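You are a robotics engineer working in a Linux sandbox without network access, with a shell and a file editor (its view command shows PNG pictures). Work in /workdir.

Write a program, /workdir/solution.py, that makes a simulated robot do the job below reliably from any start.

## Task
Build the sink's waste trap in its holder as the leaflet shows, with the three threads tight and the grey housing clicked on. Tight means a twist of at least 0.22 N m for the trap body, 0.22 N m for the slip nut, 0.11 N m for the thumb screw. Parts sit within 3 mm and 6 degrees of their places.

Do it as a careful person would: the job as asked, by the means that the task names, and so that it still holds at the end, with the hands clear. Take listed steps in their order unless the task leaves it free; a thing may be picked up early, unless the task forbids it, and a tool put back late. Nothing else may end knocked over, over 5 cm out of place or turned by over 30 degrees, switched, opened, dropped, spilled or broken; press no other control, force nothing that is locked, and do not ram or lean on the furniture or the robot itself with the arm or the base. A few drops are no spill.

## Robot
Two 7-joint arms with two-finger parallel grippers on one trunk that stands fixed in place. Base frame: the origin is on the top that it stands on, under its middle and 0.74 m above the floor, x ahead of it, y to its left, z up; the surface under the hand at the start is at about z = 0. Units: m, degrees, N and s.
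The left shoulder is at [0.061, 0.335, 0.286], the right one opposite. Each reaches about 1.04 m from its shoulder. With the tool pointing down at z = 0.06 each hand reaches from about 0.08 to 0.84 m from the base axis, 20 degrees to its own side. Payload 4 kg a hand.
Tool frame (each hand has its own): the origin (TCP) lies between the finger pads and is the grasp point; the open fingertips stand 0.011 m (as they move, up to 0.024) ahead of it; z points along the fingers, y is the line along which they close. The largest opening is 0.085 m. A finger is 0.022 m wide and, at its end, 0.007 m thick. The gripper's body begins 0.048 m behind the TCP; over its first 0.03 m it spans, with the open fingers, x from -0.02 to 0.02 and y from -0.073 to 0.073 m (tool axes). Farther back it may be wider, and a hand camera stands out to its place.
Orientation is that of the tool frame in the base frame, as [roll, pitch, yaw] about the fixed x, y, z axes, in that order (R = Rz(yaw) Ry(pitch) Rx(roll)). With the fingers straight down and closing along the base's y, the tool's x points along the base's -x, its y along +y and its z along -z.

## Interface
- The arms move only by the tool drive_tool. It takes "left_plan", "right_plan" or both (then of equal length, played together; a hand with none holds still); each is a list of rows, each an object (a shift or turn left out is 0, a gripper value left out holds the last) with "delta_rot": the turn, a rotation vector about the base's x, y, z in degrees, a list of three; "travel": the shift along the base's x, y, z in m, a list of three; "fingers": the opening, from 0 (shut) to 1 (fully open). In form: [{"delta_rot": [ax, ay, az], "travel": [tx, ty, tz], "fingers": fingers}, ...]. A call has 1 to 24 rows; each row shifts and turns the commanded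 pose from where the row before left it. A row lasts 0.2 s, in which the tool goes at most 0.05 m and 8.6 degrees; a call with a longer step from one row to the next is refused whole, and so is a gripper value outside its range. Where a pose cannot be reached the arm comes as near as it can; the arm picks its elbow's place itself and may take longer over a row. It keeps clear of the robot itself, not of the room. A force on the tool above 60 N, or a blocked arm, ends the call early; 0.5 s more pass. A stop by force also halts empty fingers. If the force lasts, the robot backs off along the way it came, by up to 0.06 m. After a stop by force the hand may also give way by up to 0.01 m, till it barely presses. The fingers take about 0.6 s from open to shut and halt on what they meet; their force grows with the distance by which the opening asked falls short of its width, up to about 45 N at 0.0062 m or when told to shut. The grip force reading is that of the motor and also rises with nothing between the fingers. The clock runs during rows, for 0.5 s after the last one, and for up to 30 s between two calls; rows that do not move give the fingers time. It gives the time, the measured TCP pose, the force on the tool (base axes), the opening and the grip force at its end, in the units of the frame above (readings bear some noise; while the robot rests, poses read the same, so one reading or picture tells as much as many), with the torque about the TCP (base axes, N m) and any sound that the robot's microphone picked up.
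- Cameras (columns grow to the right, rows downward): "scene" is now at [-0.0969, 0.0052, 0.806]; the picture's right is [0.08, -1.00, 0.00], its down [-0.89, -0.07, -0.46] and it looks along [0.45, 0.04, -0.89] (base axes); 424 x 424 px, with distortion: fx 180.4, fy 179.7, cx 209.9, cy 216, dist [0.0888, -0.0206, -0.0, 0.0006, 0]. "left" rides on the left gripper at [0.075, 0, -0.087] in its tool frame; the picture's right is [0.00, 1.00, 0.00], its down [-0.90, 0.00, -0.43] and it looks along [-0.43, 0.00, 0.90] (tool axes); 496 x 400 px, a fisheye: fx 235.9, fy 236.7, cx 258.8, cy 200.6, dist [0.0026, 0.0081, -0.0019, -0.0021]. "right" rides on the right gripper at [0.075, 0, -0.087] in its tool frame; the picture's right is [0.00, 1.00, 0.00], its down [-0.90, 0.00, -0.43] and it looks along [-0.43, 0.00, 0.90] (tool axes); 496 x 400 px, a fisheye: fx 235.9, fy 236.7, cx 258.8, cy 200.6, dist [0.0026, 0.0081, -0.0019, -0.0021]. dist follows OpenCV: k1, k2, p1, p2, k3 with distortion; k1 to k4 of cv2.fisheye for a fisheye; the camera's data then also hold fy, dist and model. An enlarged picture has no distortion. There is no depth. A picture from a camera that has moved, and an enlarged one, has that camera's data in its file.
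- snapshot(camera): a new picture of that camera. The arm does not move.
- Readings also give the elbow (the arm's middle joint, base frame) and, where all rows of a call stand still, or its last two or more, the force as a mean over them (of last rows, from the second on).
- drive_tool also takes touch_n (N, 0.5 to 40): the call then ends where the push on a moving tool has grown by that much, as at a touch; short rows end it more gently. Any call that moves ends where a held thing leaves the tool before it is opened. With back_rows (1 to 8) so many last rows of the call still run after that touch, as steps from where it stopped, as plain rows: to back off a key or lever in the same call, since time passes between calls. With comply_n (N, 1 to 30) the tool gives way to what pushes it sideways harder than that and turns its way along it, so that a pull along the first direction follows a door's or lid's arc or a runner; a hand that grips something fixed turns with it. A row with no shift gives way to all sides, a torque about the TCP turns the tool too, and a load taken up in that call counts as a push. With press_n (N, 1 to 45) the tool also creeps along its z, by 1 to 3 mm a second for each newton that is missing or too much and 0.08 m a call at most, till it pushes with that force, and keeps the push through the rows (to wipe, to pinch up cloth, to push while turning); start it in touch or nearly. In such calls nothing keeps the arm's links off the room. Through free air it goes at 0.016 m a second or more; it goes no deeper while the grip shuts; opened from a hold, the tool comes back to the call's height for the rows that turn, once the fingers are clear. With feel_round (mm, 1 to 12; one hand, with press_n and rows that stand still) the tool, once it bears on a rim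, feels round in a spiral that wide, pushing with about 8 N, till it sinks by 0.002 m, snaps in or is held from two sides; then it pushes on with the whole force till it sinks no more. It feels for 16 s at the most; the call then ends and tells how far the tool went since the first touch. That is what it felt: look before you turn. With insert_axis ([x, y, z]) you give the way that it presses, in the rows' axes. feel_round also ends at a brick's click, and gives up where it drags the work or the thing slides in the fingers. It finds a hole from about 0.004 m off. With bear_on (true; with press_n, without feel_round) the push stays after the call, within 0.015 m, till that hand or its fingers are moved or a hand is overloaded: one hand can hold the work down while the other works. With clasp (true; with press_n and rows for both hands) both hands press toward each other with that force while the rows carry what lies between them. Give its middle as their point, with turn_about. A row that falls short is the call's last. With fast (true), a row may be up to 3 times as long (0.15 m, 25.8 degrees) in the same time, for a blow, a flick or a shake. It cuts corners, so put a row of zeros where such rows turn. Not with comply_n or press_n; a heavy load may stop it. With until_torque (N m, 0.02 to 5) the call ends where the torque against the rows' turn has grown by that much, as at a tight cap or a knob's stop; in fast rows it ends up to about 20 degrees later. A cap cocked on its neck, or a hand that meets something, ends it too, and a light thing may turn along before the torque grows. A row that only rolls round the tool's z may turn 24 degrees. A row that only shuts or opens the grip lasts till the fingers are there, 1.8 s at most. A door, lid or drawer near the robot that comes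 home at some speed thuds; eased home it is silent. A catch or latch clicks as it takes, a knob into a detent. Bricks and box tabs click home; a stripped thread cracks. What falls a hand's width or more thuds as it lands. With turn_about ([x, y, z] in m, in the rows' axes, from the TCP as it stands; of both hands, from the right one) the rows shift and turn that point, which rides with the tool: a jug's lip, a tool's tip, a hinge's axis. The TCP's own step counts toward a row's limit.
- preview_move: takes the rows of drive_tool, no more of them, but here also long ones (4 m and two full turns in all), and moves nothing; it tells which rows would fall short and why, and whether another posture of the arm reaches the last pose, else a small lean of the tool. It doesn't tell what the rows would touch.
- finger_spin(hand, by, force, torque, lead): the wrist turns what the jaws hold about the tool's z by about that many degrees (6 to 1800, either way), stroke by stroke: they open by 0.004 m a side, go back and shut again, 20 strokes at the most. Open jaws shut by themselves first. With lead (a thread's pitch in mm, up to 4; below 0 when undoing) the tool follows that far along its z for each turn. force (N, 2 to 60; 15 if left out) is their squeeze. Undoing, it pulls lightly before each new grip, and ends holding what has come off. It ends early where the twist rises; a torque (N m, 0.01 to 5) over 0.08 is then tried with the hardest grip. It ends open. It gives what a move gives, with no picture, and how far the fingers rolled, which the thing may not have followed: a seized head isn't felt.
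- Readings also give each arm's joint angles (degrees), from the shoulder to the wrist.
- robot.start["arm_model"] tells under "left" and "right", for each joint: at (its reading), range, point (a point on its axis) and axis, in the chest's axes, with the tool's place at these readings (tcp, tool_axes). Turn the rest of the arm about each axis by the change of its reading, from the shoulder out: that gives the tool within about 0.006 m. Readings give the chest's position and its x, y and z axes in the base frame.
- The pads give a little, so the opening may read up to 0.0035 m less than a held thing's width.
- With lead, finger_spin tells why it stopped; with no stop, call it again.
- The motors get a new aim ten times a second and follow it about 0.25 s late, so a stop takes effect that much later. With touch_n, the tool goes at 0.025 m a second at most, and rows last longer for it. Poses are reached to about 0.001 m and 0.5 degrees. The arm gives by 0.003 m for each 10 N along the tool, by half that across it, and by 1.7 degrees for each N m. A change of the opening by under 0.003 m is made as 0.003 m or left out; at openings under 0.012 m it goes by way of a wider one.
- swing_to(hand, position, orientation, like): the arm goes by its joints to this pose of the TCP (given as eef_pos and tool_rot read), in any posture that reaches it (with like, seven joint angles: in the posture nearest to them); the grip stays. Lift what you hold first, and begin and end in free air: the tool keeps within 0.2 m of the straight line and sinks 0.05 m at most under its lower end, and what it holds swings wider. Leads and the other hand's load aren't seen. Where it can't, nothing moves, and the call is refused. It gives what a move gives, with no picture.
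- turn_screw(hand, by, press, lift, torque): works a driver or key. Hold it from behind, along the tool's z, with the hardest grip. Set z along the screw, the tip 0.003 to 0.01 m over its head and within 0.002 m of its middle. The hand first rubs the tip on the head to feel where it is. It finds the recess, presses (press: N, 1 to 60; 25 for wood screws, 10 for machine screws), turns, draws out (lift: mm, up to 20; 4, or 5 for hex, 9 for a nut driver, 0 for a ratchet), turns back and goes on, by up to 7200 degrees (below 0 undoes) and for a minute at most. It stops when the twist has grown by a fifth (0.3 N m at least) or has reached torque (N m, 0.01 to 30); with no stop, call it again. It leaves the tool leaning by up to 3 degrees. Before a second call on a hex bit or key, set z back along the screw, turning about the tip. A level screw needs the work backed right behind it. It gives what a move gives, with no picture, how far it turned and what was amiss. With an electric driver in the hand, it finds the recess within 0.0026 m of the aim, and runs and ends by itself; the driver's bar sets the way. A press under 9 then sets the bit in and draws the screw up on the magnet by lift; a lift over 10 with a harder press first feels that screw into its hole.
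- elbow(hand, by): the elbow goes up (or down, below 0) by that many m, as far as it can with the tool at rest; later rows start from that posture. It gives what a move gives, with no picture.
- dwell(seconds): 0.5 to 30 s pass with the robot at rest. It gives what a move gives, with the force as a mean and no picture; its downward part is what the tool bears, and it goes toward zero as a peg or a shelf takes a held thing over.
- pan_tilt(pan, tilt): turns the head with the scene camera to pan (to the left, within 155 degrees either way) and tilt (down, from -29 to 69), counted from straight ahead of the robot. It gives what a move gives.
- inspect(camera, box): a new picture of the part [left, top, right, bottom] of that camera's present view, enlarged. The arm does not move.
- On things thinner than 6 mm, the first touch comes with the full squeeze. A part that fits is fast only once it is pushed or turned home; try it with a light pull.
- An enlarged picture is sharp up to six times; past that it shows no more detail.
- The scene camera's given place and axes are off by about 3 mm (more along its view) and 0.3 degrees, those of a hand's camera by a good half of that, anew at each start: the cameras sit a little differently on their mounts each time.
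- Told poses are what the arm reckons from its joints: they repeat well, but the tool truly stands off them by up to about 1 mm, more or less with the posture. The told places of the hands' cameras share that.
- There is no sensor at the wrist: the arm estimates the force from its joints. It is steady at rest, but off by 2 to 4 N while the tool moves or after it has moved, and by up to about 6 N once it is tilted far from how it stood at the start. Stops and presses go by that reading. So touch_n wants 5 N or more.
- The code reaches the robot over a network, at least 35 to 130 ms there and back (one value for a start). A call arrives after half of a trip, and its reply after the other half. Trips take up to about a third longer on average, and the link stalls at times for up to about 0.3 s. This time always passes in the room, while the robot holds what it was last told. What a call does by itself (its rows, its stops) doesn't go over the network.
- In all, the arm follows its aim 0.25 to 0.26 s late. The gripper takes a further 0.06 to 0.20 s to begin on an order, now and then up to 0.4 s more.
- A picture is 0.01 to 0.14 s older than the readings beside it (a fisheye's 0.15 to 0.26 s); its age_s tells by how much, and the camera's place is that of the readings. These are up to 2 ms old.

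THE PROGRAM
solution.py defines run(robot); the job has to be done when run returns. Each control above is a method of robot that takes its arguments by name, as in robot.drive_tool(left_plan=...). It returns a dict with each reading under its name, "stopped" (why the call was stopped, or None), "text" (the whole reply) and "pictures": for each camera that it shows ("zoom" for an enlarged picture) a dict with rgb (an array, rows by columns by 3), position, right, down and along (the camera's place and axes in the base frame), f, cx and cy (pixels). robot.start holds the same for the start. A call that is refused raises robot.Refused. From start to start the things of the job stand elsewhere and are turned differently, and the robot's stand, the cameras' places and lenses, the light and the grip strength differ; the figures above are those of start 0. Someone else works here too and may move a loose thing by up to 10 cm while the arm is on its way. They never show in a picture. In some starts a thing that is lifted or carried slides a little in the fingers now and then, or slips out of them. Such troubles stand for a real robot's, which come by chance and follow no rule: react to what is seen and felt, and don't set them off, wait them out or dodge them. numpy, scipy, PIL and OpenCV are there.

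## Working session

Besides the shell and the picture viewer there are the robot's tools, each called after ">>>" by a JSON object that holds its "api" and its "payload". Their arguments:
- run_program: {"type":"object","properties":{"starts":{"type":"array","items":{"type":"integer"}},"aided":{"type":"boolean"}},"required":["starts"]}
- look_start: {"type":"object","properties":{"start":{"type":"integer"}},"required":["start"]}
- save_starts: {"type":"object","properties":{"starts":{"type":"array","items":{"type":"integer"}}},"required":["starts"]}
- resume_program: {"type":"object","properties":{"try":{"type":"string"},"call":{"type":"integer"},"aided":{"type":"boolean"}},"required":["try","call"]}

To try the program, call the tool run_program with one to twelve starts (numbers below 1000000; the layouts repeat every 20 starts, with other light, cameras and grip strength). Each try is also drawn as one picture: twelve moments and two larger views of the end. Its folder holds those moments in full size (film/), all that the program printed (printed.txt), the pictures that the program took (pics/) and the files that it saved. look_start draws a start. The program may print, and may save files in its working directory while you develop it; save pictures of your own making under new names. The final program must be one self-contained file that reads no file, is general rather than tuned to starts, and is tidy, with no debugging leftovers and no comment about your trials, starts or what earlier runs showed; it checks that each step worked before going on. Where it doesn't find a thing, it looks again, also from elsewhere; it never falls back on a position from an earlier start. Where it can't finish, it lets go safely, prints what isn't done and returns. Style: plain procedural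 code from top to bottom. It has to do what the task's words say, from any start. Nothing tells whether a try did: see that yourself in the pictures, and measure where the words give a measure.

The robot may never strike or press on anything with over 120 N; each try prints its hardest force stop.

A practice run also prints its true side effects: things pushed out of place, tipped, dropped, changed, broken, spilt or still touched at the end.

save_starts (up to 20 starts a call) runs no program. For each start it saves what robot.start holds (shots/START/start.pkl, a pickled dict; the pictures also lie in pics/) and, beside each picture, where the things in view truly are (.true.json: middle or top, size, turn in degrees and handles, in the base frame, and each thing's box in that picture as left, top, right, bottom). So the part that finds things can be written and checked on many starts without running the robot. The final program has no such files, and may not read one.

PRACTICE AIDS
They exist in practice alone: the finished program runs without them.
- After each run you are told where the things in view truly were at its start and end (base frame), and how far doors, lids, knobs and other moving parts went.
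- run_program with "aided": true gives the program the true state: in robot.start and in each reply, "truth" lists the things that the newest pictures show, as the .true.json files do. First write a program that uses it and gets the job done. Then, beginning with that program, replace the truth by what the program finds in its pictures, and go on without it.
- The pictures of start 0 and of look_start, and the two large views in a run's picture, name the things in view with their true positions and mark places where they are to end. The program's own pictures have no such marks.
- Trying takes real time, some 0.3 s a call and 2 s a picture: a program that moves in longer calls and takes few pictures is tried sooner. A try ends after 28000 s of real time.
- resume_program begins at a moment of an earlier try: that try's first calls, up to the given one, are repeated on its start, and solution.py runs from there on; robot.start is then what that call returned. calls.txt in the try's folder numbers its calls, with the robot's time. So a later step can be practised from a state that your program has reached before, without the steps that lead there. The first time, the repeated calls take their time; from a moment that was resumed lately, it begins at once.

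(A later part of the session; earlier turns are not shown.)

>>> {"api": "run_program", "payload": {"starts": [3,5,6,7,9,10], "aided": true}}

```text
start 3: the program ran to its end; ended at 216 s after 104 calls; force stops 0; side effects: trap seal is still touched; picture: runs/042_start3/film.png
truly, at the start (base frame, m): trap cup middle [0.237, -0.078, 0.031], turned 62.0 degrees; cup seal middle [0.225, 0.107, 0.011], turned -90.0 degrees; dip tube middle [0.222, -0.235, 0.03], turned -8.0 degrees; inlet pipe middle [0.119, 0.221, 0.048], turned -156.0 degrees; pipe washer middle [0.31, 0.107, 0.012], turned -90.0 degrees; waste gasket middle [0.395, 0.108, 0.011], turned -90.0 degrees; waste strainer middle [0.195, 0.321, 0.006], turned -61.0 degrees; trap body middle [0.349, -0.217, 0.025], turned -106.0 degrees; slip nut middle [0.597, 0.273, 0.012], turned -34.0 degrees; waste housing middle [0.404, 0.262, 0.023], turned -142.0 degrees; thumb screw middle [0.386, 0.023, 0.01], turned -122.0 degrees; trap leaflet middle [0.595, 0.004, 0.133], turned -90.0 degrees; screw block middle [0.288, 0.265, 0.011], turned -90.0 degrees; seal rest middle [0.31, 0.107, 0.005], turned -90.0 degrees; soap grate middle [0.378, -0.355, 0.007], turned -86.0 degrees; short flask middle [0.438, -0.435, 0.04], turned -90.0 degrees
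truly, at the end (base frame, m): trap cup middle [0.348, -0.05, 0.043], turned 27.0 degrees; cup seal middle [0.349, -0.049, 0.102], turned -89.0 degrees; dip tube middle [0.222, -0.235, 0.03], turned -8.0 degrees; inlet pipe middle [0.119, 0.221, 0.048], turned -156.0 degrees; pipe washer middle [0.31, 0.108, 0.012], turned -90.0 degrees; waste gasket middle [0.395, 0.108, 0.011], turned -90.0 degrees; waste strainer middle [0.195, 0.321, 0.006], turned -61.0 degrees; trap body middle [0.349, -0.217, 0.025], turned -106.0 degrees; slip nut middle [0.597, 0.273, 0.012], turned -34.0 degrees; waste housing middle [0.404, 0.262, 0.023], turned -142.0 degrees; thumb screw middle [0.386, 0.023, 0.01], turned -122.0 degrees; seal rest middle [0.31, 0.108, 0.005], turned -90.0 degrees; trap leaflet middle [0.595, 0.004, 0.133], turned -90.0 degrees; screw block middle [0.288, 0.265, 0.011], turned -90.0 degrees; bamboo tray middle [0.308, 0.75, 0.018], turned -90.0 degrees; soap grate middle [0.378, -0.355, 0.007], turned -86.0 degrees
e "solution.py", line 2182, in wrapper
    try: r = fn(*a, **k)
             ~~^^^^^^^^^
  File "solution.py", line 1861, in line_up
    pose = fit_held(close_up(hand, (name, tool_of(hand) @ grip['held']), margin=0.014), grip)
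  File "solution.py", line 2172, in fit_held
    L['held'] = True; pose = _fit_held(view, grip)
                             ~~~~~~~~~^^^^^^^^^^^^
  File "solution.py", line 1522, in fit_held
    quality, pose = fits[fits[1][0] > fits[0][0] + 0.03]
                    ~~~~^^^^^^^^^^^^^^^^^^^^^^^^^^^^^^^^
TypeError: list indices must be integers or slices, not numpy.bool

start 5: the program ran to its end; ended at 248 s after 116 calls; force stops 0; side effects: trap seal is still touched; picture: runs/042_start5/film.png
truly, at the start (base frame, m): trap cup middle [0.19, -0.104, 0.031], turned -75.0 degrees; cup seal middle [0.181, 0.244, 0.011], turned -93.0 degrees; dip tube middle [0.045, 0.107, 0.03], turned -121.0 degrees; inlet pipe middle [0.051, 0.453, 0.048], turned 153.0 degrees; pipe washer middle [0.266, 0.239, 0.012], turned -93.0 degrees; waste gasket middle [0.351, 0.235, 0.011], turned -93.0 degrees; waste strainer middle [0.124, 0.037, 0.006], turned -92.0 degrees; trap body middle [0.333, -0.029, 0.025], turned 112.0 degrees; slip nut middle [0.132, 0.133, 0.012], turned 114.0 degrees; waste housing middle [0.209, 0.319, 0.023], turned 89.0 degrees; thumb screw middle [0.091, 0.248, 0.01], turned 132.0 degrees; trap leaflet middle [0.511, 0.108, 0.133], turned -88.0 degrees; seal rest middle [0.266, 0.239, 0.005], turned -93.0 degrees; screw block middle [0.188, 0.415, 0.011], turned -90.0 degrees; soap grate middle [0.278, -0.205, 0.007], turned -86.0 degrees; short flask middle [0.338, -0.285, 0.04], turned -90.0 degrees
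truly, at the end (base frame, m): trap cup middle [0.248, 0.1, 0.043], turned -33.0 degrees; cup seal middle [0.248, 0.101, 0.101], turned -94.0 degrees; dip tube middle [0.045, 0.107, 0.03], turned -121.0 degrees; inlet pipe middle [0.051, 0.453, 0.048], turned 153.0 degrees; pipe washer middle [0.267, 0.24, 0.012], turned -93.0 degrees; waste gasket middle [0.352, 0.235, 0.011], turned -93.0 degrees; waste strainer middle [0.124, 0.037, 0.006], turned -92.0 degrees; trap body middle [0.333, -0.029, 0.025], turned 112.0 degrees; slip nut middle [0.132, 0.133, 0.012], turned 114.0 degrees; waste housing middle [0.209, 0.319, 0.023], turned 89.0 degrees; thumb screw middle [0.091, 0.248, 0.01], turned 132.0 degrees; seal rest middle [0.267, 0.24, 0.005], turned -93.0 degrees; trap leaflet middle [0.511, 0.108, 0.133], turned -88.0 degrees; soap grate middle [0.278, -0.205, 0.007], turned -86.0 degrees; screw block middle [0.188, 0.415, 0.011], turned -90.0 degrees; black pump head middle [0.165, -0.21, 0.009], turned -90.0 degrees
e "solution.py", line 2182, in wrapper
    try: r = fn(*a, **k)
             ~~^^^^^^^^^
  File "solution.py", line 1861, in line_up
    pose = fit_held(close_up(hand, (name, tool_of(hand) @ grip['held']), margin=0.014), grip)
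  File "solution.py", line 2172, in fit_held
    L['held'] = True; pose = _fit_held(view, grip)
                             ~~~~~~~~~^^^^^^^^^^^^
  File "solution.py", line 1522, in fit_held
    quality, pose = fits[fits[1][0] > fits[0][0] + 0.03]
                    ~~~~^^^^^^^^^^^^^^^^^^^^^^^^^^^^^^^^
TypeError: list indices must be integers or slices, not numpy.bool

start 6: the program ran to its end; ended at 220 s after 100 calls; force stops 0; side effects: trap seal is still touched; picture: runs/042_start6/film.png
truly, at the start (base frame, m): trap cup middle [0.384, -0.265, 0.031], turned 75.0 degrees; cup seal middle [0.246, 0.157, 0.011], turned -106.0 degrees; dip tube middle [0.453, 0.024, 0.03], turned -72.0 degrees; inlet pipe middle [0.168, 0.057, 0.048], turned 155.0 degrees; pipe washer middle [0.328, 0.134, 0.012], turned -106.0 degrees; waste gasket middle [0.41, 0.111, 0.011], turned -106.0 degrees; waste strainer middle [0.083, 0.122, 0.006], turned 8.0 degrees; trap body middle [0.285, -0.033, 0.028], turned 35.0 degrees; slip nut middle [0.184, -0.156, 0.012], turned 72.0 degrees; waste housing middle [0.397, 0.275, 0.023], turned 12.0 degrees; thumb screw middle [0.264, 0.331, 0.01], turned -156.0 degrees; soap grate middle [0.378, -0.355, 0.007], turned -86.0 degrees; trap leaflet middle [0.613, 0.054, 0.133], turned -89.0 degrees; screw block middle [0.288, 0.265, 0.011], turned -90.0 degrees; seal rest middle [0.328, 0.134, 0.005], turned -106.0 degrees; short flask middle [0.438, -0.435, 0.04], turned -90.0 degrees
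truly, at the end (base frame, m): trap cup middle [0.348, -0.05, 0.043], turned 93.0 degrees; cup seal middle [0.348, -0.049, 0.102], turned -106.0 degrees; dip tube middle [0.453, 0.024, 0.03], turned -72.0 degrees; inlet pipe middle [0.168, 0.057, 0.048], turned 155.0 degrees; pipe washer middle [0.328, 0.134, 0.012], turned -106.0 degrees; waste gasket middle [0.41, 0.111, 0.011], turned -106.0 degrees; waste strainer middle [0.083, 0.122, 0.006], turned 8.0 degrees; trap body middle [0.285, -0.034, 0.028], turned 32.0 degrees; slip nut middle [0.184, -0.156, 0.012], turned 72.0 degrees; waste housing middle [0.397, 0.275, 0.023], turned 12.0 degrees; thumb screw middle [0.264, 0.331, 0.01], turned -156.0 degrees; seal rest middle [0.328, 0.134, 0.005], turned -106.0 degrees; trap leaflet middle [0.613, 0.054, 0.133], turned -89.0 degrees; screw block middle [0.288, 0.265, 0.011], turned -90.0 degrees; bamboo tray middle [0.308, 0.75, 0.018], turned -90.0 degrees; soap grate middle [0.378, -0.355, 0.007], turned -86.0 degrees
e "solution.py", line 2182, in wrapper
    try: r = fn(*a, **k)
             ~~^^^^^^^^^
  File "solution.py", line 1861, in line_up
    pose = fit_held(close_up(hand, (name, tool_of(hand) @ grip['held']), margin=0.014), grip)
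  File "solution.py", line 2172, in fit_held
    L['held'] = True; pose = _fit_held(view, grip)
                             ~~~~~~~~~^^^^^^^^^^^^
  File "solution.py", line 1522, in fit_held
    quality, pose = fits[fits[1][0] > fits[0][0] + 0.03]
                    ~~~~^^^^^^^^^^^^^^^^^^^^^^^^^^^^^^^^
TypeError: list indices must be integers or slices, not numpy.bool

start 7: the program ran to its end; ended at 232 s after 110 calls; force stops 0; side effects: trap seal is still touched; picture: runs/042_start7/film.png
truly, at the start (base frame, m): trap cup middle [0.244, 0.009, 0.031], turned 47.0 degrees; cup seal middle [0.29, 0.271, 0.011], turned -101.0 degrees; dip tube middle [0.475, 0.157, 0.03], turned 108.0 degrees; inlet pipe middle [0.229, 0.097, 0.048], turned 114.0 degrees; pipe washer middle [0.373, 0.254, 0.012], turned -101.0 degrees; waste gasket middle [0.457, 0.237, 0.011], turned -101.0 degrees; waste strainer middle [0.158, 0.426, 0.006], turned 103.0 degrees; trap body middle [0.415, -0.035, 0.025], turned 66.0 degrees; slip nut middle [0.383, 0.392, 0.012], turned -174.0 degrees; waste housing middle [0.178, 0.294, 0.023], turned 179.0 degrees; thumb screw middle [0.2, 0.152, 0.01], turned 7.0 degrees; screw block middle [0.288, 0.465, 0.011], turned -90.0 degrees; soap grate middle [0.378, -0.155, 0.007], turned -86.0 degrees; black pump head middle [0.264, -0.16, 0.009], turned -90.0 degrees; seal rest middle [0.373, 0.254, 0.005], turned -101.0 degrees; trap leaflet middle [0.622, 0.21, 0.133], turned -90.0 degrees
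truly, at the end (base frame, m): trap cup middle [0.348, 0.15, 0.043], turned 27.0 degrees; cup seal middle [0.347, 0.151, 0.102], turned -101.0 degrees; dip tube middle [0.475, 0.157, 0.03], turned 108.0 degrees; inlet pipe middle [0.229, 0.097, 0.048], turned 114.0 degrees; pipe washer middle [0.373, 0.254, 0.012], turned -101.0 degrees; waste gasket middle [0.457, 0.237, 0.011], turned -101.0 degrees; waste strainer middle [0.158, 0.426, 0.006], turned 103.0 degrees; trap body middle [0.415, -0.035, 0.025], turned 66.0 degrees; slip nut middle [0.383, 0.392, 0.012], turned -174.0 degrees; waste housing middle [0.178, 0.294, 0.023], turned 179.0 degrees; thumb screw middle [0.2, 0.152, 0.01], turned 7.0 degrees; seal rest middle [0.373, 0.254, 0.005], turned -101.0 degrees; trap leaflet middle [0.622, 0.21, 0.133], turned -90.0 degrees; screw block middle [0.288, 0.465, 0.011], turned -90.0 degrees; soap grate middle [0.378, -0.155, 0.007], turned -86.0 degrees; black pump head middle [0.264, -0.16, 0.009], turned -90.0 degrees
e "solution.py", line 2182, in wrapper
    try: r = fn(*a, **k)
             ~~^^^^^^^^^
  File "solution.py", line 1861, in line_up
    pose = fit_held(close_up(hand, (name, tool_of(hand) @ grip['held']), margin=0.014), grip)
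  File "solution.py", line 2172, in fit_held
    L['held'] = True; pose = _fit_held(view, grip)
                             ~~~~~~~~~^^^^^^^^^^^^
  File "solution.py", line 1522, in fit_held
    quality, pose = fits[fits[1][0] > fits[0][0] + 0.03]
                    ~~~~^^^^^^^^^^^^^^^^^^^^^^^^^^^^^^^^
TypeError: list indices must be integers or slices, not numpy.bool

start 9: the program ran to its end; ended at 274 s after 126 calls; force stops 0; side effects: trap seal is still touched; picture: runs/042_start9/film.png
truly, at the start (base frame, m): trap cup middle [0.366, -0.213, 0.031], turned 77.0 degrees; cup seal middle [0.217, 0.101, 0.011], turned -83.0 degrees; dip tube middle [0.459, -0.24, 0.03], turned 144.0 degrees; inlet pipe middle [0.283, 0.358, 0.048], turned 35.0 degrees; pipe washer middle [0.301, 0.111, 0.012], turned -83.0 degrees; waste gasket middle [0.385, 0.122, 0.011], turned -83.0 degrees; waste strainer middle [0.219, -0.075, 0.006], turned -167.0 degrees; trap body middle [0.425, -0.063, 0.028], turned -147.0 degrees; slip nut middle [0.382, 0.278, 0.012], turned 44.0 degrees; waste housing middle [0.141, 0.256, 0.023], turned -70.0 degrees; thumb screw middle [0.256, 0.027, 0.01], turned 102.0 degrees; trap leaflet middle [0.619, 0.024, 0.133], turned -90.0 degrees; seal rest middle [0.301, 0.111, 0.005], turned -83.0 degrees; screw block middle [0.288, 0.265, 0.011], turned -90.0 degrees; soap grate middle [0.378, -0.355, 0.007], turned -86.0 degrees; short flask middle [0.438, -0.435, 0.04], turned -90.0 degrees
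truly, at the end (base frame, m): trap cup middle [0.348, -0.05, 0.043], turned 87.0 degrees; cup seal middle [0.349, -0.049, 0.102], turned -17.0 degrees; dip tube middle [0.459, -0.24, 0.03], turned 144.0 degrees; inlet pipe middle [0.283, 0.358, 0.048], turned 35.0 degrees; pipe washer middle [0.302, 0.112, 0.012], turned -81.0 degrees; waste gasket middle [0.386, 0.125, 0.011], turned -81.0 degrees; waste strainer middle [0.219, -0.075, 0.006], turned -167.0 degrees; trap body middle [0.425, -0.063, 0.028], turned -147.0 degrees; slip nut middle [0.382, 0.278, 0.012], turned 44.0 degrees; waste housing middle [0.141, 0.256, 0.023], turned -70.0 degrees; thumb screw middle [0.256, 0.027, 0.01], turned 102.0 degrees; seal rest middle [0.302, 0.111, 0.005], turned -81.0 degrees; trap leaflet middle [0.619, 0.024, 0.133], turned -90.0 degrees; screw block middle [0.288, 0.265, 0.011], turned -90.0 degrees; bamboo tray middle [0.308, 0.75, 0.018], turned -90.0 degrees; soap grate middle [0.378, -0.355, 0.007], turned -86.0 degrees
Setback: the fingers did not get hold of the seal.
e "solution.py", line 2182, in wrapper
    try: r = fn(*a, **k)
             ~~^^^^^^^^^
  File "solution.py", line 1861, in line_up
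    pose = fit_held(close_up(hand, (name, tool_of(hand) @ grip['held']), margin=0.014), grip)
  File "solution.py", line 2172, in fit_held
    L['held'] = True; pose = _fit_held(view, grip)
                             ~~~~~~~~~^^^^^^^^^^^^
  File "solution.py", line 1522, in fit_held
    quality, pose = fits[fits[1][0] > fits[0][0] + 0.03]
                    ~~~~^^^^^^^^^^^^^^^^^^^^^^^^^^^^^^^^
TypeError: list indices must be integers or slices, not numpy.bool

start 10: the program ran to its end; ended at 280 s after 127 calls; force stops 0; side effects: trap seal is still touched; picture: runs/042_start10/film.png
truly, at the start (base frame, m): trap cup middle [0.187, -0.285, 0.031], turned -53.0 degrees; cup seal middle [0.163, 0.065, 0.011], turned -88.0 degrees; dip tube middle [0.448, -0.054, 0.03], turned -62.0 degrees; inlet pipe middle [0.241, 0.152, 0.048], turned -127.0 degrees; pipe washer middle [0.248, 0.068, 0.012], turned -88.0 degrees; waste gasket middle [0.333, 0.072, 0.011], turned -88.0 degrees; waste strainer middle [0.193, -0.155, 0.006], turned -20.0 degrees; trap body middle [0.361, -0.203, 0.025], turned 89.0 degrees; slip nut middle [0.415, 0.303, 0.012], turned -33.0 degrees; waste housing middle [0.19, -0.06, 0.023], turned 169.0 degrees; thumb screw middle [0.43, 0.214, 0.01], turned -146.0 degrees; trap leaflet middle [0.604, 0.001, 0.133], turned -89.0 degrees; soap grate middle [0.378, -0.355, 0.007], turned -86.0 degrees; short flask middle [0.438, -0.435, 0.04], turned -90.0 degrees; screw block middle [0.288, 0.265, 0.011], turned -90.0 degrees; seal rest middle [0.248, 0.068, 0.005], turned -88.0 degrees
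truly, at the end (base frame, m): trap cup middle [0.348, -0.05, 0.043], turned -32.0 degrees; cup seal middle [0.347, -0.049, 0.102], turned -97.0 degrees; dip tube middle [0.448, -0.054, 0.03], turned -62.0 degrees; inlet pipe middle [0.241, 0.152, 0.048], turned -127.0 degrees; pipe washer middle [0.248, 0.069, 0.012], turned -88.0 degrees; waste gasket middle [0.333, 0.071, 0.011], turned -87.0 degrees; waste strainer middle [0.193, -0.155, 0.006], turned -20.0 degrees; trap body middle [0.361, -0.203, 0.025], turned 89.0 degrees; slip nut middle [0.415, 0.303, 0.012], turned -33.0 degrees; waste housing middle [0.19, -0.06, 0.023], turned 169.0 degrees; thumb screw middle [0.43, 0.214, 0.01], turned -146.0 degrees; seal rest middle [0.248, 0.069, 0.005], turned -88.0 degrees; trap leaflet middle [0.604, 0.001, 0.133], turned -89.0 degrees; screw block middle [0.288, 0.265, 0.011], turned -90.0 degrees; bamboo tray middle [0.308, 0.75, 0.018], turned -90.0 degrees; soap grate middle [0.378, -0.355, 0.007], turned -86.0 degrees
Setback: the fingers did not get hold of the seal.
e "solution.py", line 2182, in wrapper
    try: r = fn(*a, **k)
             ~~^^^^^^^^^
  File "solution.py", line 1861, in line_up
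    pose = fit_held(close_up(hand, (name, tool_of(hand) @ grip['held']), margin=0.014), grip)
  File "solution.py", line 2172, in fit_held
    L['held'] = True; pose = _fit_held(view, grip)
                             ~~~~~~~~~^^^^^^^^^^^^
  File "solution.py", line 1522, in fit_held
    quality, pose = fits[fits[1][0] > fits[0][0] + 0.03]
                    ~~~~^^^^^^^^^^^^^^^^^^^^^^^^^^^^^^^^
TypeError: list indices must be integers or slices, not numpy.bool
```

```bash
cd /workdir/dev; ls; wc -l p*.py; cat p6.py
```

```text
aid.py
build.sh
c1.py
c2.py
c3.py
core.py
dbg.py
e1.py
e10.py
e11.py
e13.py
e14.py
e15.py
e16.py
e17.py
e18.py
e19.py
e2.py
e20.py
e21.py
e22.py
e23.py
e24.py
e25.py
e26.py
e27.py
e28.py
e3.py
e4.py
e5.py
e6.py
e7.py
e8.py
e9.py
ed.py
ex.py
ey.py
g1.py
g2.py
g3.py
g4.py
grid.py
k0.py
lg.sh
lib.py
lib0.py
log.py
mont.py
mount0_left.npy
mount0_right.npy
p1.py
p2.py
p3.py
p4.py
p5.py
p6.py
p7.py
resume.txt
s1.py
s2.py
s3.py
s4.py
s5.py
s6.py
sb.sh
t1.py
t2.py
t3.py
t4.py
t5.py
t6.py
u1.py
u2.py
u3.py
u4.py
u5.py
  317 p1.py
  264 p2.py
  126 p3.py
  336 p4.py
  359 p5.py
  358 p6.py
  343 p7.py
 2103 total


# ---------------------------------------------------------------- looking closely

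# The share of a thing's edges that a close-up must show for it to count as seen.
LEAST_FIT = {'holder': 0.6, 'block': 0.4, 'cup': 0.5, 'seal': 0.62, 'tube': 0.52, 'body': 0.42, 'pipe': 0.56,
             'washer': 0.65, 'nut': 0.5, 'housing': 0.6, 'gasket': 0.62, 'strainer': 0.68, 'screw': 0.48}
CLOSE_HEIGHTS = (0.24, 0.3, 0.38, 0.45)


def good_fit(name, quality):
    return quality > LEAST_FIT[name] - 0.015 * job['setbacks']


def close_up(hand, *things, margin=8 * MM):
    """An enlarged picture of these (name, pose) things from a hand camera."""
    balls = np.vstack([part_balls(name, pose) for name, pose in things])
    view = enlarge(hand, (balls[:, None, :3] + around(0, 5 * MM + margin)).reshape(-1, 3))
    view['tones'] = tones(cv2.GaussianBlur(view['rgb'], (0, 0), 1.0)) - job['lens'][hand]['table']
    view['boxes'] = finger_boxes(hand)
    return view


def neighbours(name, pose):
    """The other things that may hide some of a part."""
    held = [(grip['name'], tool_of(hand) @ grip['held']) for hand, grip in job['load'].items()]
    return [(n, p) for n, p in [*job['poses'].items(), *held]
            if n not in (name, 'holder') and norm(middle_of(n, p) - middle_of(name, pose)) < 0.1]


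def best_fit(view, name, starts, shifts, freedoms, others=(), possible=lambda pose: True):
    """Searches from these poses over these shifts and refines; gives the share that matched and the pose."""
    def refined(start, slack):
        quality, pose = refine(view, name, start, freedoms(name, start), others, view['boxes'], slack)
        return quality * (possible(pose) and has_colour(view, name, pose, others)), pose

    rough = [best_shift(view, name, start, shifts, 0.8, others, view['boxes']) for start in starts]
    rough.sort(key=lambda option: -option[0])
    best = max((refined(pose, 1.5) for _, pose in rough[:4 + len(starts) // 5]), key=lambda option: option[0])
    for change in np.vstack([step * np.array(freedoms(name, best[1])) for step in (2, -2)]):
        best = max(best, refined(nudged(best[1], change, middle_of(name, best[1])), 1.0), key=lambda option: option[0])
    return best


def has_colour(view, name, pose, others=()):
    """Whether a ring shows its colour at this pose; the other parts shine too much for such a test."""
    if name not in RINGS:
        return True
    points = apply(pose, skin_points(view, name, pose))
    points = points[unhidden(points, view['pose'][:3, 3], others, view['boxes'])]
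    return len(points) > 3 and sample(likeness(view, COLOURS[name]), project(view, points)).mean() > 0.08


def look_at(hand, name, fallen=False):
    """Measures a loose thing from near by; if it is not where it was, its place is forgotten."""
    pose = job['poses'].pop(name)
    middle, others = middle_of(name, pose), neighbours(name, pose)
    if name in RINGS or fallen:
        starts = [shifted(attitude, middle * [1, 1, 0]) for attitude in attitudes(name)]
    else:
        spins = (-20, -10, 0, 10, 20) if name in YAWS or attitude_of(pose) == 90 else (0,)
        starts = [nudged(pose, np.r_[0, 0, 0, spin * Z], middle) for spin in spins]
    reach = 0.026 if fallen else 0.014
    view = close_up(hand, (name, pose), margin=reach + 2 * MM)
    quality, pose = best_fit(view, name, starts, lattice(X, Y, reach, 1.4 * MM), resting_freedoms, others)
    if not fallen:
        job['last_seen'][name] = middle
    if not good_fit(name, quality):
        job['doubts'].append((name, middle))
        raise Setback(f'the {name} is not where it was seen')
    job['poses'][name] = pose
    return pose


def look_where_left(name):
    """Looks whether a lost part is on the trap or in the block, if it was last seen there."""
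    place = job['last_seen'][name]
    if name in STEPS and near_axis(place, 0.06):
        look_in_trap(stand_over_trap(name), name)
    elif name == 'screw' and 'block' in job['poses'] and norm((place - job['poses']['block'][:3, 3])[:2]) < 0.04:
        hand = look_from_above(place, CLOSE_HEIGHTS)
        if hand:
            job['poses'][name] = frame(job['poses']['block'][:3, 3] + SCREW_IN_BLOCK * Z)
            look_at(hand, name)


def locate(name):
    """Makes sure of a thing's place; one that has got lost is looked at from near by, to see how it lies."""
    if name in missing() and name in job['last_seen']:
        with suppress(Setback):
            look_where_left(name)
    for _ in range(4):
        if name not in missing():
            return
        search(name)
        hand = name in job['last_seen'] and look_from_above(middle_of(name, job['poses'][name]), CLOSE_HEIGHTS)
        if hand:
            with suppress(Setback):
                look_at(hand, name, fallen=True)
    if name in missing():
        raise Setback(f'the {name} is not where it seemed to be')


def fit_held(view, grip):
    """Measures how a part sits in the fingers, where it may have slid or turned."""
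    name, tool = grip['name'], tool_of(grip['hand'])
    pose, (x, y, z) = tool @ grip['held'], tool[:3, :3].T
    freedoms = slides(X, Y, Z) + tilts(*pose[:3, :2 + (name == 'body')].T)
    shifts, turns = lattice(x, z, 0.014, 1.2 * MM), [tip * y for tip in (0, -7, 7, -15, 15, -25, 25)]
    if name in RINGS:
        shifts = lattice(x, y, 3 * MM, 0.75 * MM)
        turns = [droop * x + tip * y for droop in range(-32, 33, 8) for tip in (-10, 0, 10)]
    elif name == 'screw' and angle_between(pose[:3, 3] - view['pose'][:3, 3], -pose[:3, 2]) < 20:
        # Seen end-on, the small head tells neither its tilt nor its distance.
        freedoms, shifts, turns = slides(X, Y), lattice(X, Y, 8 * MM, 1.2 * MM), turns[:1]
    pads = apply(tool, (tip_reach(grip['width']) - (2 if name in RINGS else 8) * MM) * Z)
    starts = [nudged(pose, np.r_[0, 0, 0, twist], pads) for twist in turns]
    fits = [refine(view, name, pose, freedoms, (), view['boxes'], 1.5),
            best_fit(view, name, starts, shifts, lambda *_: freedoms)]
    quality, pose = fits[fits[1][0] > fits[0][0] + 0.03]
    if not good_fit(name, quality):
        raise Setback(f'the {name} cannot be made out in the fingers')
    grip['held'] = inverse(tool) @ pose
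    return pose


def solve_mount(seen):
    """The camera's offset on its mount and the holder's place that agree best with these views of it."""
    rows, values = [np.eye(8)[:6] / np.array([2.5 * MM] * 3 + [0.005] * 3)[:, None]], [np.zeros(6)]
    for told, point in seen:
        axes, ray = told[:3, :3], unit(told[:3, :3] @ point)
        weight = (np.eye(3) - 0.75 * np.outer(ray, ray)) / (0.2 * MM)
        rows.append(weight @ np.c_[axes, axes @ np.cross(np.eye(3), point).T, -X, -Y])
        values.append(weight @ (height_of('holder') * Z - apply(told, point)))
    best = np.linalg.lstsq(np.vstack(rows), np.concatenate(values), rcond=None)[0]
    return frame(best[:3], turn(np.degrees(best[3:6]))), best[6:]


def calibrate(hand):
    """Finds how a hand's camera really sits, by looking at the holder from several sides."""
    holder, seen = job['poses']['holder'], []
    for yaw, height in ((-120, 0.17), (-120, 0.08), (0, 0.08), (0, 0.17), (120, 0.17), (120, 0.08)):
        tools = [frame(holder[:3, 3] + (height + lift) * Z, downward(yaw + spin))
                 for lift in (0, 0.04) for spin in (0, 30, -30)]
        if visit([hand], tools):
            view = close_up(hand, ('holder', frame(holder[:3, 3])), margin=0)
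            starts = [holder @ frame(axes=about_z(spin)) for spin in (-6, 0, 6)]
            quality, pose = best_fit(view, 'holder', starts, lattice(X, Y, 0.014, 1.4 * MM),
                                     lambda *_: slides(X, Y, Z) + tilts(Z), neighbours('holder', holder))
            if good_fit('holder', quality):
                seen.append((view['told'], apply(inverse(view['pose']) @ pose, height_of('holder') * Z)))
                holder = frame(pose[:3, 3] * [1, 1, 0], pose[:3, :3])
    if len(seen) < 3:
        raise Setback('the holder cannot be made out from near by')
    job['mount'][hand], place = solve_mount(seen)
    return frame([*place, 0], holder[:3, :3])


def get_bearings():
    """Finds everything, then measures the holder with both hands and corrects the head's view by it."""
    search('holder')
    for spot in LOOKOUTS[:2]:
        if missing():
            look_down(spot)
    holders = [calibrate(hand) for hand in HANDS]
    shift = np.mean(holders, 0)[:3, 3] - job['poses']['holder'][:3, 3]
    eye = job['overview']['pose']
    for name, pose in job['poses'].items():
        if judged(job['overview'], name, pose)[0] > 0.56:
            job['poses'][name] = shifted(pose, shift)
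    job['poses']['holder'] = frame(np.mean(holders, 0)[:3, 3], about_z(wrap(heading(holders[0][:3, 0]), 60)))
    job['mount']['scene'] = frame(shift @ job['head_axes'])
    job['overview'].update(pose=shifted(eye, shift), table=job['overview']['table'] + shift)
    job['clutter'] = job['bystanders'] = clutter_in(job['overview'])


# ---------------------------------------------------------------- taking and putting down

def creep(hand, pose, touch=8, step=5 * MM):
    """Goes slowly to a pose; gives how far short of it a touch stopped the hand."""
    stopped = move(hand, pose, step, touch_n=touch)
    if hand in job['load'] and not holding(hand):
        raise Setback(f"the {job['load'][hand]['name']} has slipped out")
    return norm(pose[:3, 3] - tool_of(hand)[:3, 3]) if stopped else 0.0


def holding(hand):
    width = job['load'][hand]['width']
    return max(width - 5 * MM, 3 * MM) < width_of(hand) < width + 6 * MM


def reach_in(hand, tool):
    """Brings open fingers down around a part."""
    if creep(hand, backed(tool, 5 * MM), touch=10):
        raise Setback('something is in the way of the fingers')
    settle(hand, backed(tool, 4 * MM), 0.5 * MM)
    if creep(hand, tool, touch=7, step=2 * MM) > 2.5 * MM:
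        raise Setback('something is under the fingertips')


def squeeze(grip):
    set_fingers(grip['hand'], max(grip['width'] - 0.01, 0))


def prepare_fingers(hand, width):
    """Sets the empty fingers, after rising clear of whatever lies between or beside them."""
    if gap_to_posts(placed(tool_of(hand), gripper_balls(width)), obstacles()) < 5 * MM:
        creep(hand, backed(tool_of(hand), 0.06), touch=15)
    set_fingers(hand, width)


def approach(grip):
    """Takes the open hand to a part, measures the part, and gives the tool's pose for the grip."""
    hand, name = grip['hand'], grip['name']
    planned = job['poses'][name] @ inverse(grip['held'])
    prepare_fingers(hand, opening_for(grip['width']))
    travel(hand, grip['joints'], backed(planned))
    pose = look_in_trap(hand, name) if in_trap(name) else look_at(hand, name)
    if attitude_of(pose) == 90:
        return pose @ inverse(grip['held'])
    options = [tool for tool, _ in grips_on(name, pose, heading(-planned[2, [2, 0]]))]
    return min(options, key=lambda tool: norm(tool[:3, :3] - planned[:3, :3]))


def pick_up(grip):
    hand, name = grip['hand'], grip['name']
    tool = approach(grip)
    job['handled'].add(name)
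    reach_in(hand, tool)
    squeeze(grip)
    tool, pose = tool_of(hand), job['poses'].pop(name)
    if name in RINGS:
        # The pinch levels the ring and draws it up against the outer finger.
        middle = apply(tool, tip_reach(grip['width']) * Z + (width_of(hand) / 2 - radius_of(name) - 0.3 * MM) * Y)
        pose = frame([*middle[:2], max(wall_point(name, pose, tool[:3, :3])[2], middle[2] - 2 * MM)])
    job['load'][hand] = dict(grip, held=inverse(tool) @ pose)
    if not holding(hand):
        raise Setback(f'the fingers did not get hold of the {name}')
    lift_clear(hand)
    if not holding(hand):
        raise Setback(f'the {name} has slipped out')


def lift_clear(hand):
    """Lifts a held part out of whatever it may be in, and goes on along the way that the hand came."""
    grip = job['load'][hand]
    balls = part_balls(grip['name'], tool_of(hand) @ grip['held'])
    posts = obstacles()[len(fixed_posts()):]
    below = np.hypot(*(posts[:, :2] - balls[:, :2].mean(0)).T) < posts[:, 2] + 0.005
    rise = max(posts[below, 4].max(initial=0) + 6 * MM - (balls[:, 2] - balls[:, 3]).min(), 0)
    away = backed(tool_of(hand), max(0.02, 0.06 - rise))
    if move(hand, shifted(tool_of(hand), rise * Z), 0.008) or move(hand, shifted(away, rise * Z), 0.012, rest=2):
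        raise Setback(f"the {grip['name']} could not be lifted")


def let_go(hand, rise=APPROACH):
    """Opens the fingers and backs off; the part is taken to stay where it was held."""
    grip = job['load'].pop(hand)
    pose = job['poses'][grip['name']] = tool_of(hand) @ grip['held']
    job['last_seen'][grip['name']] = pose[:3, 3]
    set_fingers(hand, opening_for(grip['width']))
    move(hand, backed(tool_of(hand), rise), 0.012, rest=3)


def stood_upright(pose, place):
    return frame(place, aligning(pose[:3, 2], Z) @ pose[:3, :3])


def laid_down(name, pose, axis, middle):
    return on_table(name, aligning(pose[:3, 2], axis) @ pose[:3, :3], middle * [1, 1, 0])


def put_down(hand):
    """Puts a held part on a free spot of the table, or the screw in its block."""
    grip = job['load'][hand]
    name = grip['name']
    if name == 'screw':
        locate('block')
    room, target, joints = plan_put_down(grip, tool_of(hand)[:3, 3] * [1, 1, 0])
    if room < 1.5 * MM:
        raise Setback(f'there is no room to put the {name} down')
    in_block = name == 'screw' and attitude_of(target) == 0
    travel(hand, joints, shifted(target, (0.05 if in_block else 0.04) * Z) @ inverse(grip['held']))
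    if in_block:
        target = frame(look_at(hand, 'block')[:3, 3] + SCREW_IN_BLOCK * Z, target[:3, :3])
    pose = fit_held(close_up(hand, (name, tool_of(hand) @ grip['held']), margin=0.014), grip)
    if attitude_of(target) == 0:
        target = stood_upright(pose, target[:3, 3])
    else:
        target = laid_down(name, pose, target[:3, 2], middle_of(name, target))
    tool = target @ inverse(grip['held'])
    settle(hand, shifted(tool, (0.02 if in_block else 0.012) * Z), step=0.008)
    short = creep(hand, shifted(tool, -3 * MM * Z), touch=6, step=2 * MM)
    if in_block and short > 8 * MM:
        feel_for_hole(hand)
        short = creep(hand, shifted(tool_of(hand), (tool[2, 3] - tool_of(hand)[2, 3] - 3 * MM) * Z), 6, 2 * MM)
    if short > 8 * MM:
        raise Setback(f'something is in the way under the {name}')
    let_go(hand)
    pose = job['poses'][name]
    if attitude_of(target) == 0:
        job['poses'][name] = stood_upright(pose, [*pose[:2, 3], target[2, 3]])
    else:
        job['poses'][name] = laid_down(name, pose, pose[:3, 2] * [1, 1, 0], middle_of(name, pose))
    look_at(hand, name)


def feel_for_hole(hand):
    drive(hand, [{}] * 3, press_n=8, feel_round=4, insert_axis=[0, 0, -1])


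def regrip(name):
    """Takes a part and puts it down in a better way; if it is boxed in, a neighbour is moved instead."""
    place = job['poses'][name][:3, 3]
    loose = [n for n in ORDER if n in job['poses'] and n not in RINGS and not in_trap(n)]
    for candidate in sorted({name, *loose}, key=lambda n: norm(job['poses'][n][:3, 3] - place)):
        grip = plan_regrip(candidate, obstacles(candidate)) if norm(job['poses'][candidate][:3, 3] - place) < 0.15 else None
        if grip:
            pick_up(grip)
            return put_down(grip['hand'])
    job['doubts'].append((name, middle_of(name, job['poses'].pop(name))))
    raise Setback(f'no hand can get at the {name}')


def fetch(name):
    """Gets a part into a hand, upright and held from above; gives the grip."""
    for _ in range(5):
        for hand, grip in list(job['load'].items()):
            if grip['name'] == name and lean_of(grip['held']) < 28:
                return grip
            put_down(hand)
        locate(name)
        grips = direct_grips(name, job['poses'][name], obstacles(name, *(job['built'] if in_trap(name) else ())))
        if grips:
            pick_up(grips[0])
        else:
            regrip(name)
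    raise Setback(f'the {name} could not be taken from above')


def withdraw():
    """After a setback, takes the hands out of the work; a part that is still held stays in its hand."""
    for hand in sorted(HANDS, key=lambda h: h == job['steadying']):
        tool = tool_of(hand)
        try:
            if hand in job['load'] and not holding(hand):
                grip = job['load'].pop(hand)
                job['last_seen'][grip['name']] = (tool @ grip['held'])[:3, 3]
            if hand in job['load']:
                if gap_to_posts(placed(tool, tool_balls(hand)), obstacles()) < 0.01 or tool[2, 3] < 0.1:
                    lift_clear(hand)
            elif hand == job['steadying']:
                release_housing()
            elif tool[2, 3] < 0.3:
                set_fingers(hand, min(width_of(hand) + 0.008 * (job['now'][hand + '_gripper_force'] > 5), 0.085))
                creep(hand, backed(tool, 0.06), touch=15)
        except Setback as trouble:
            print(f'While backing off: {trouble}.')
```

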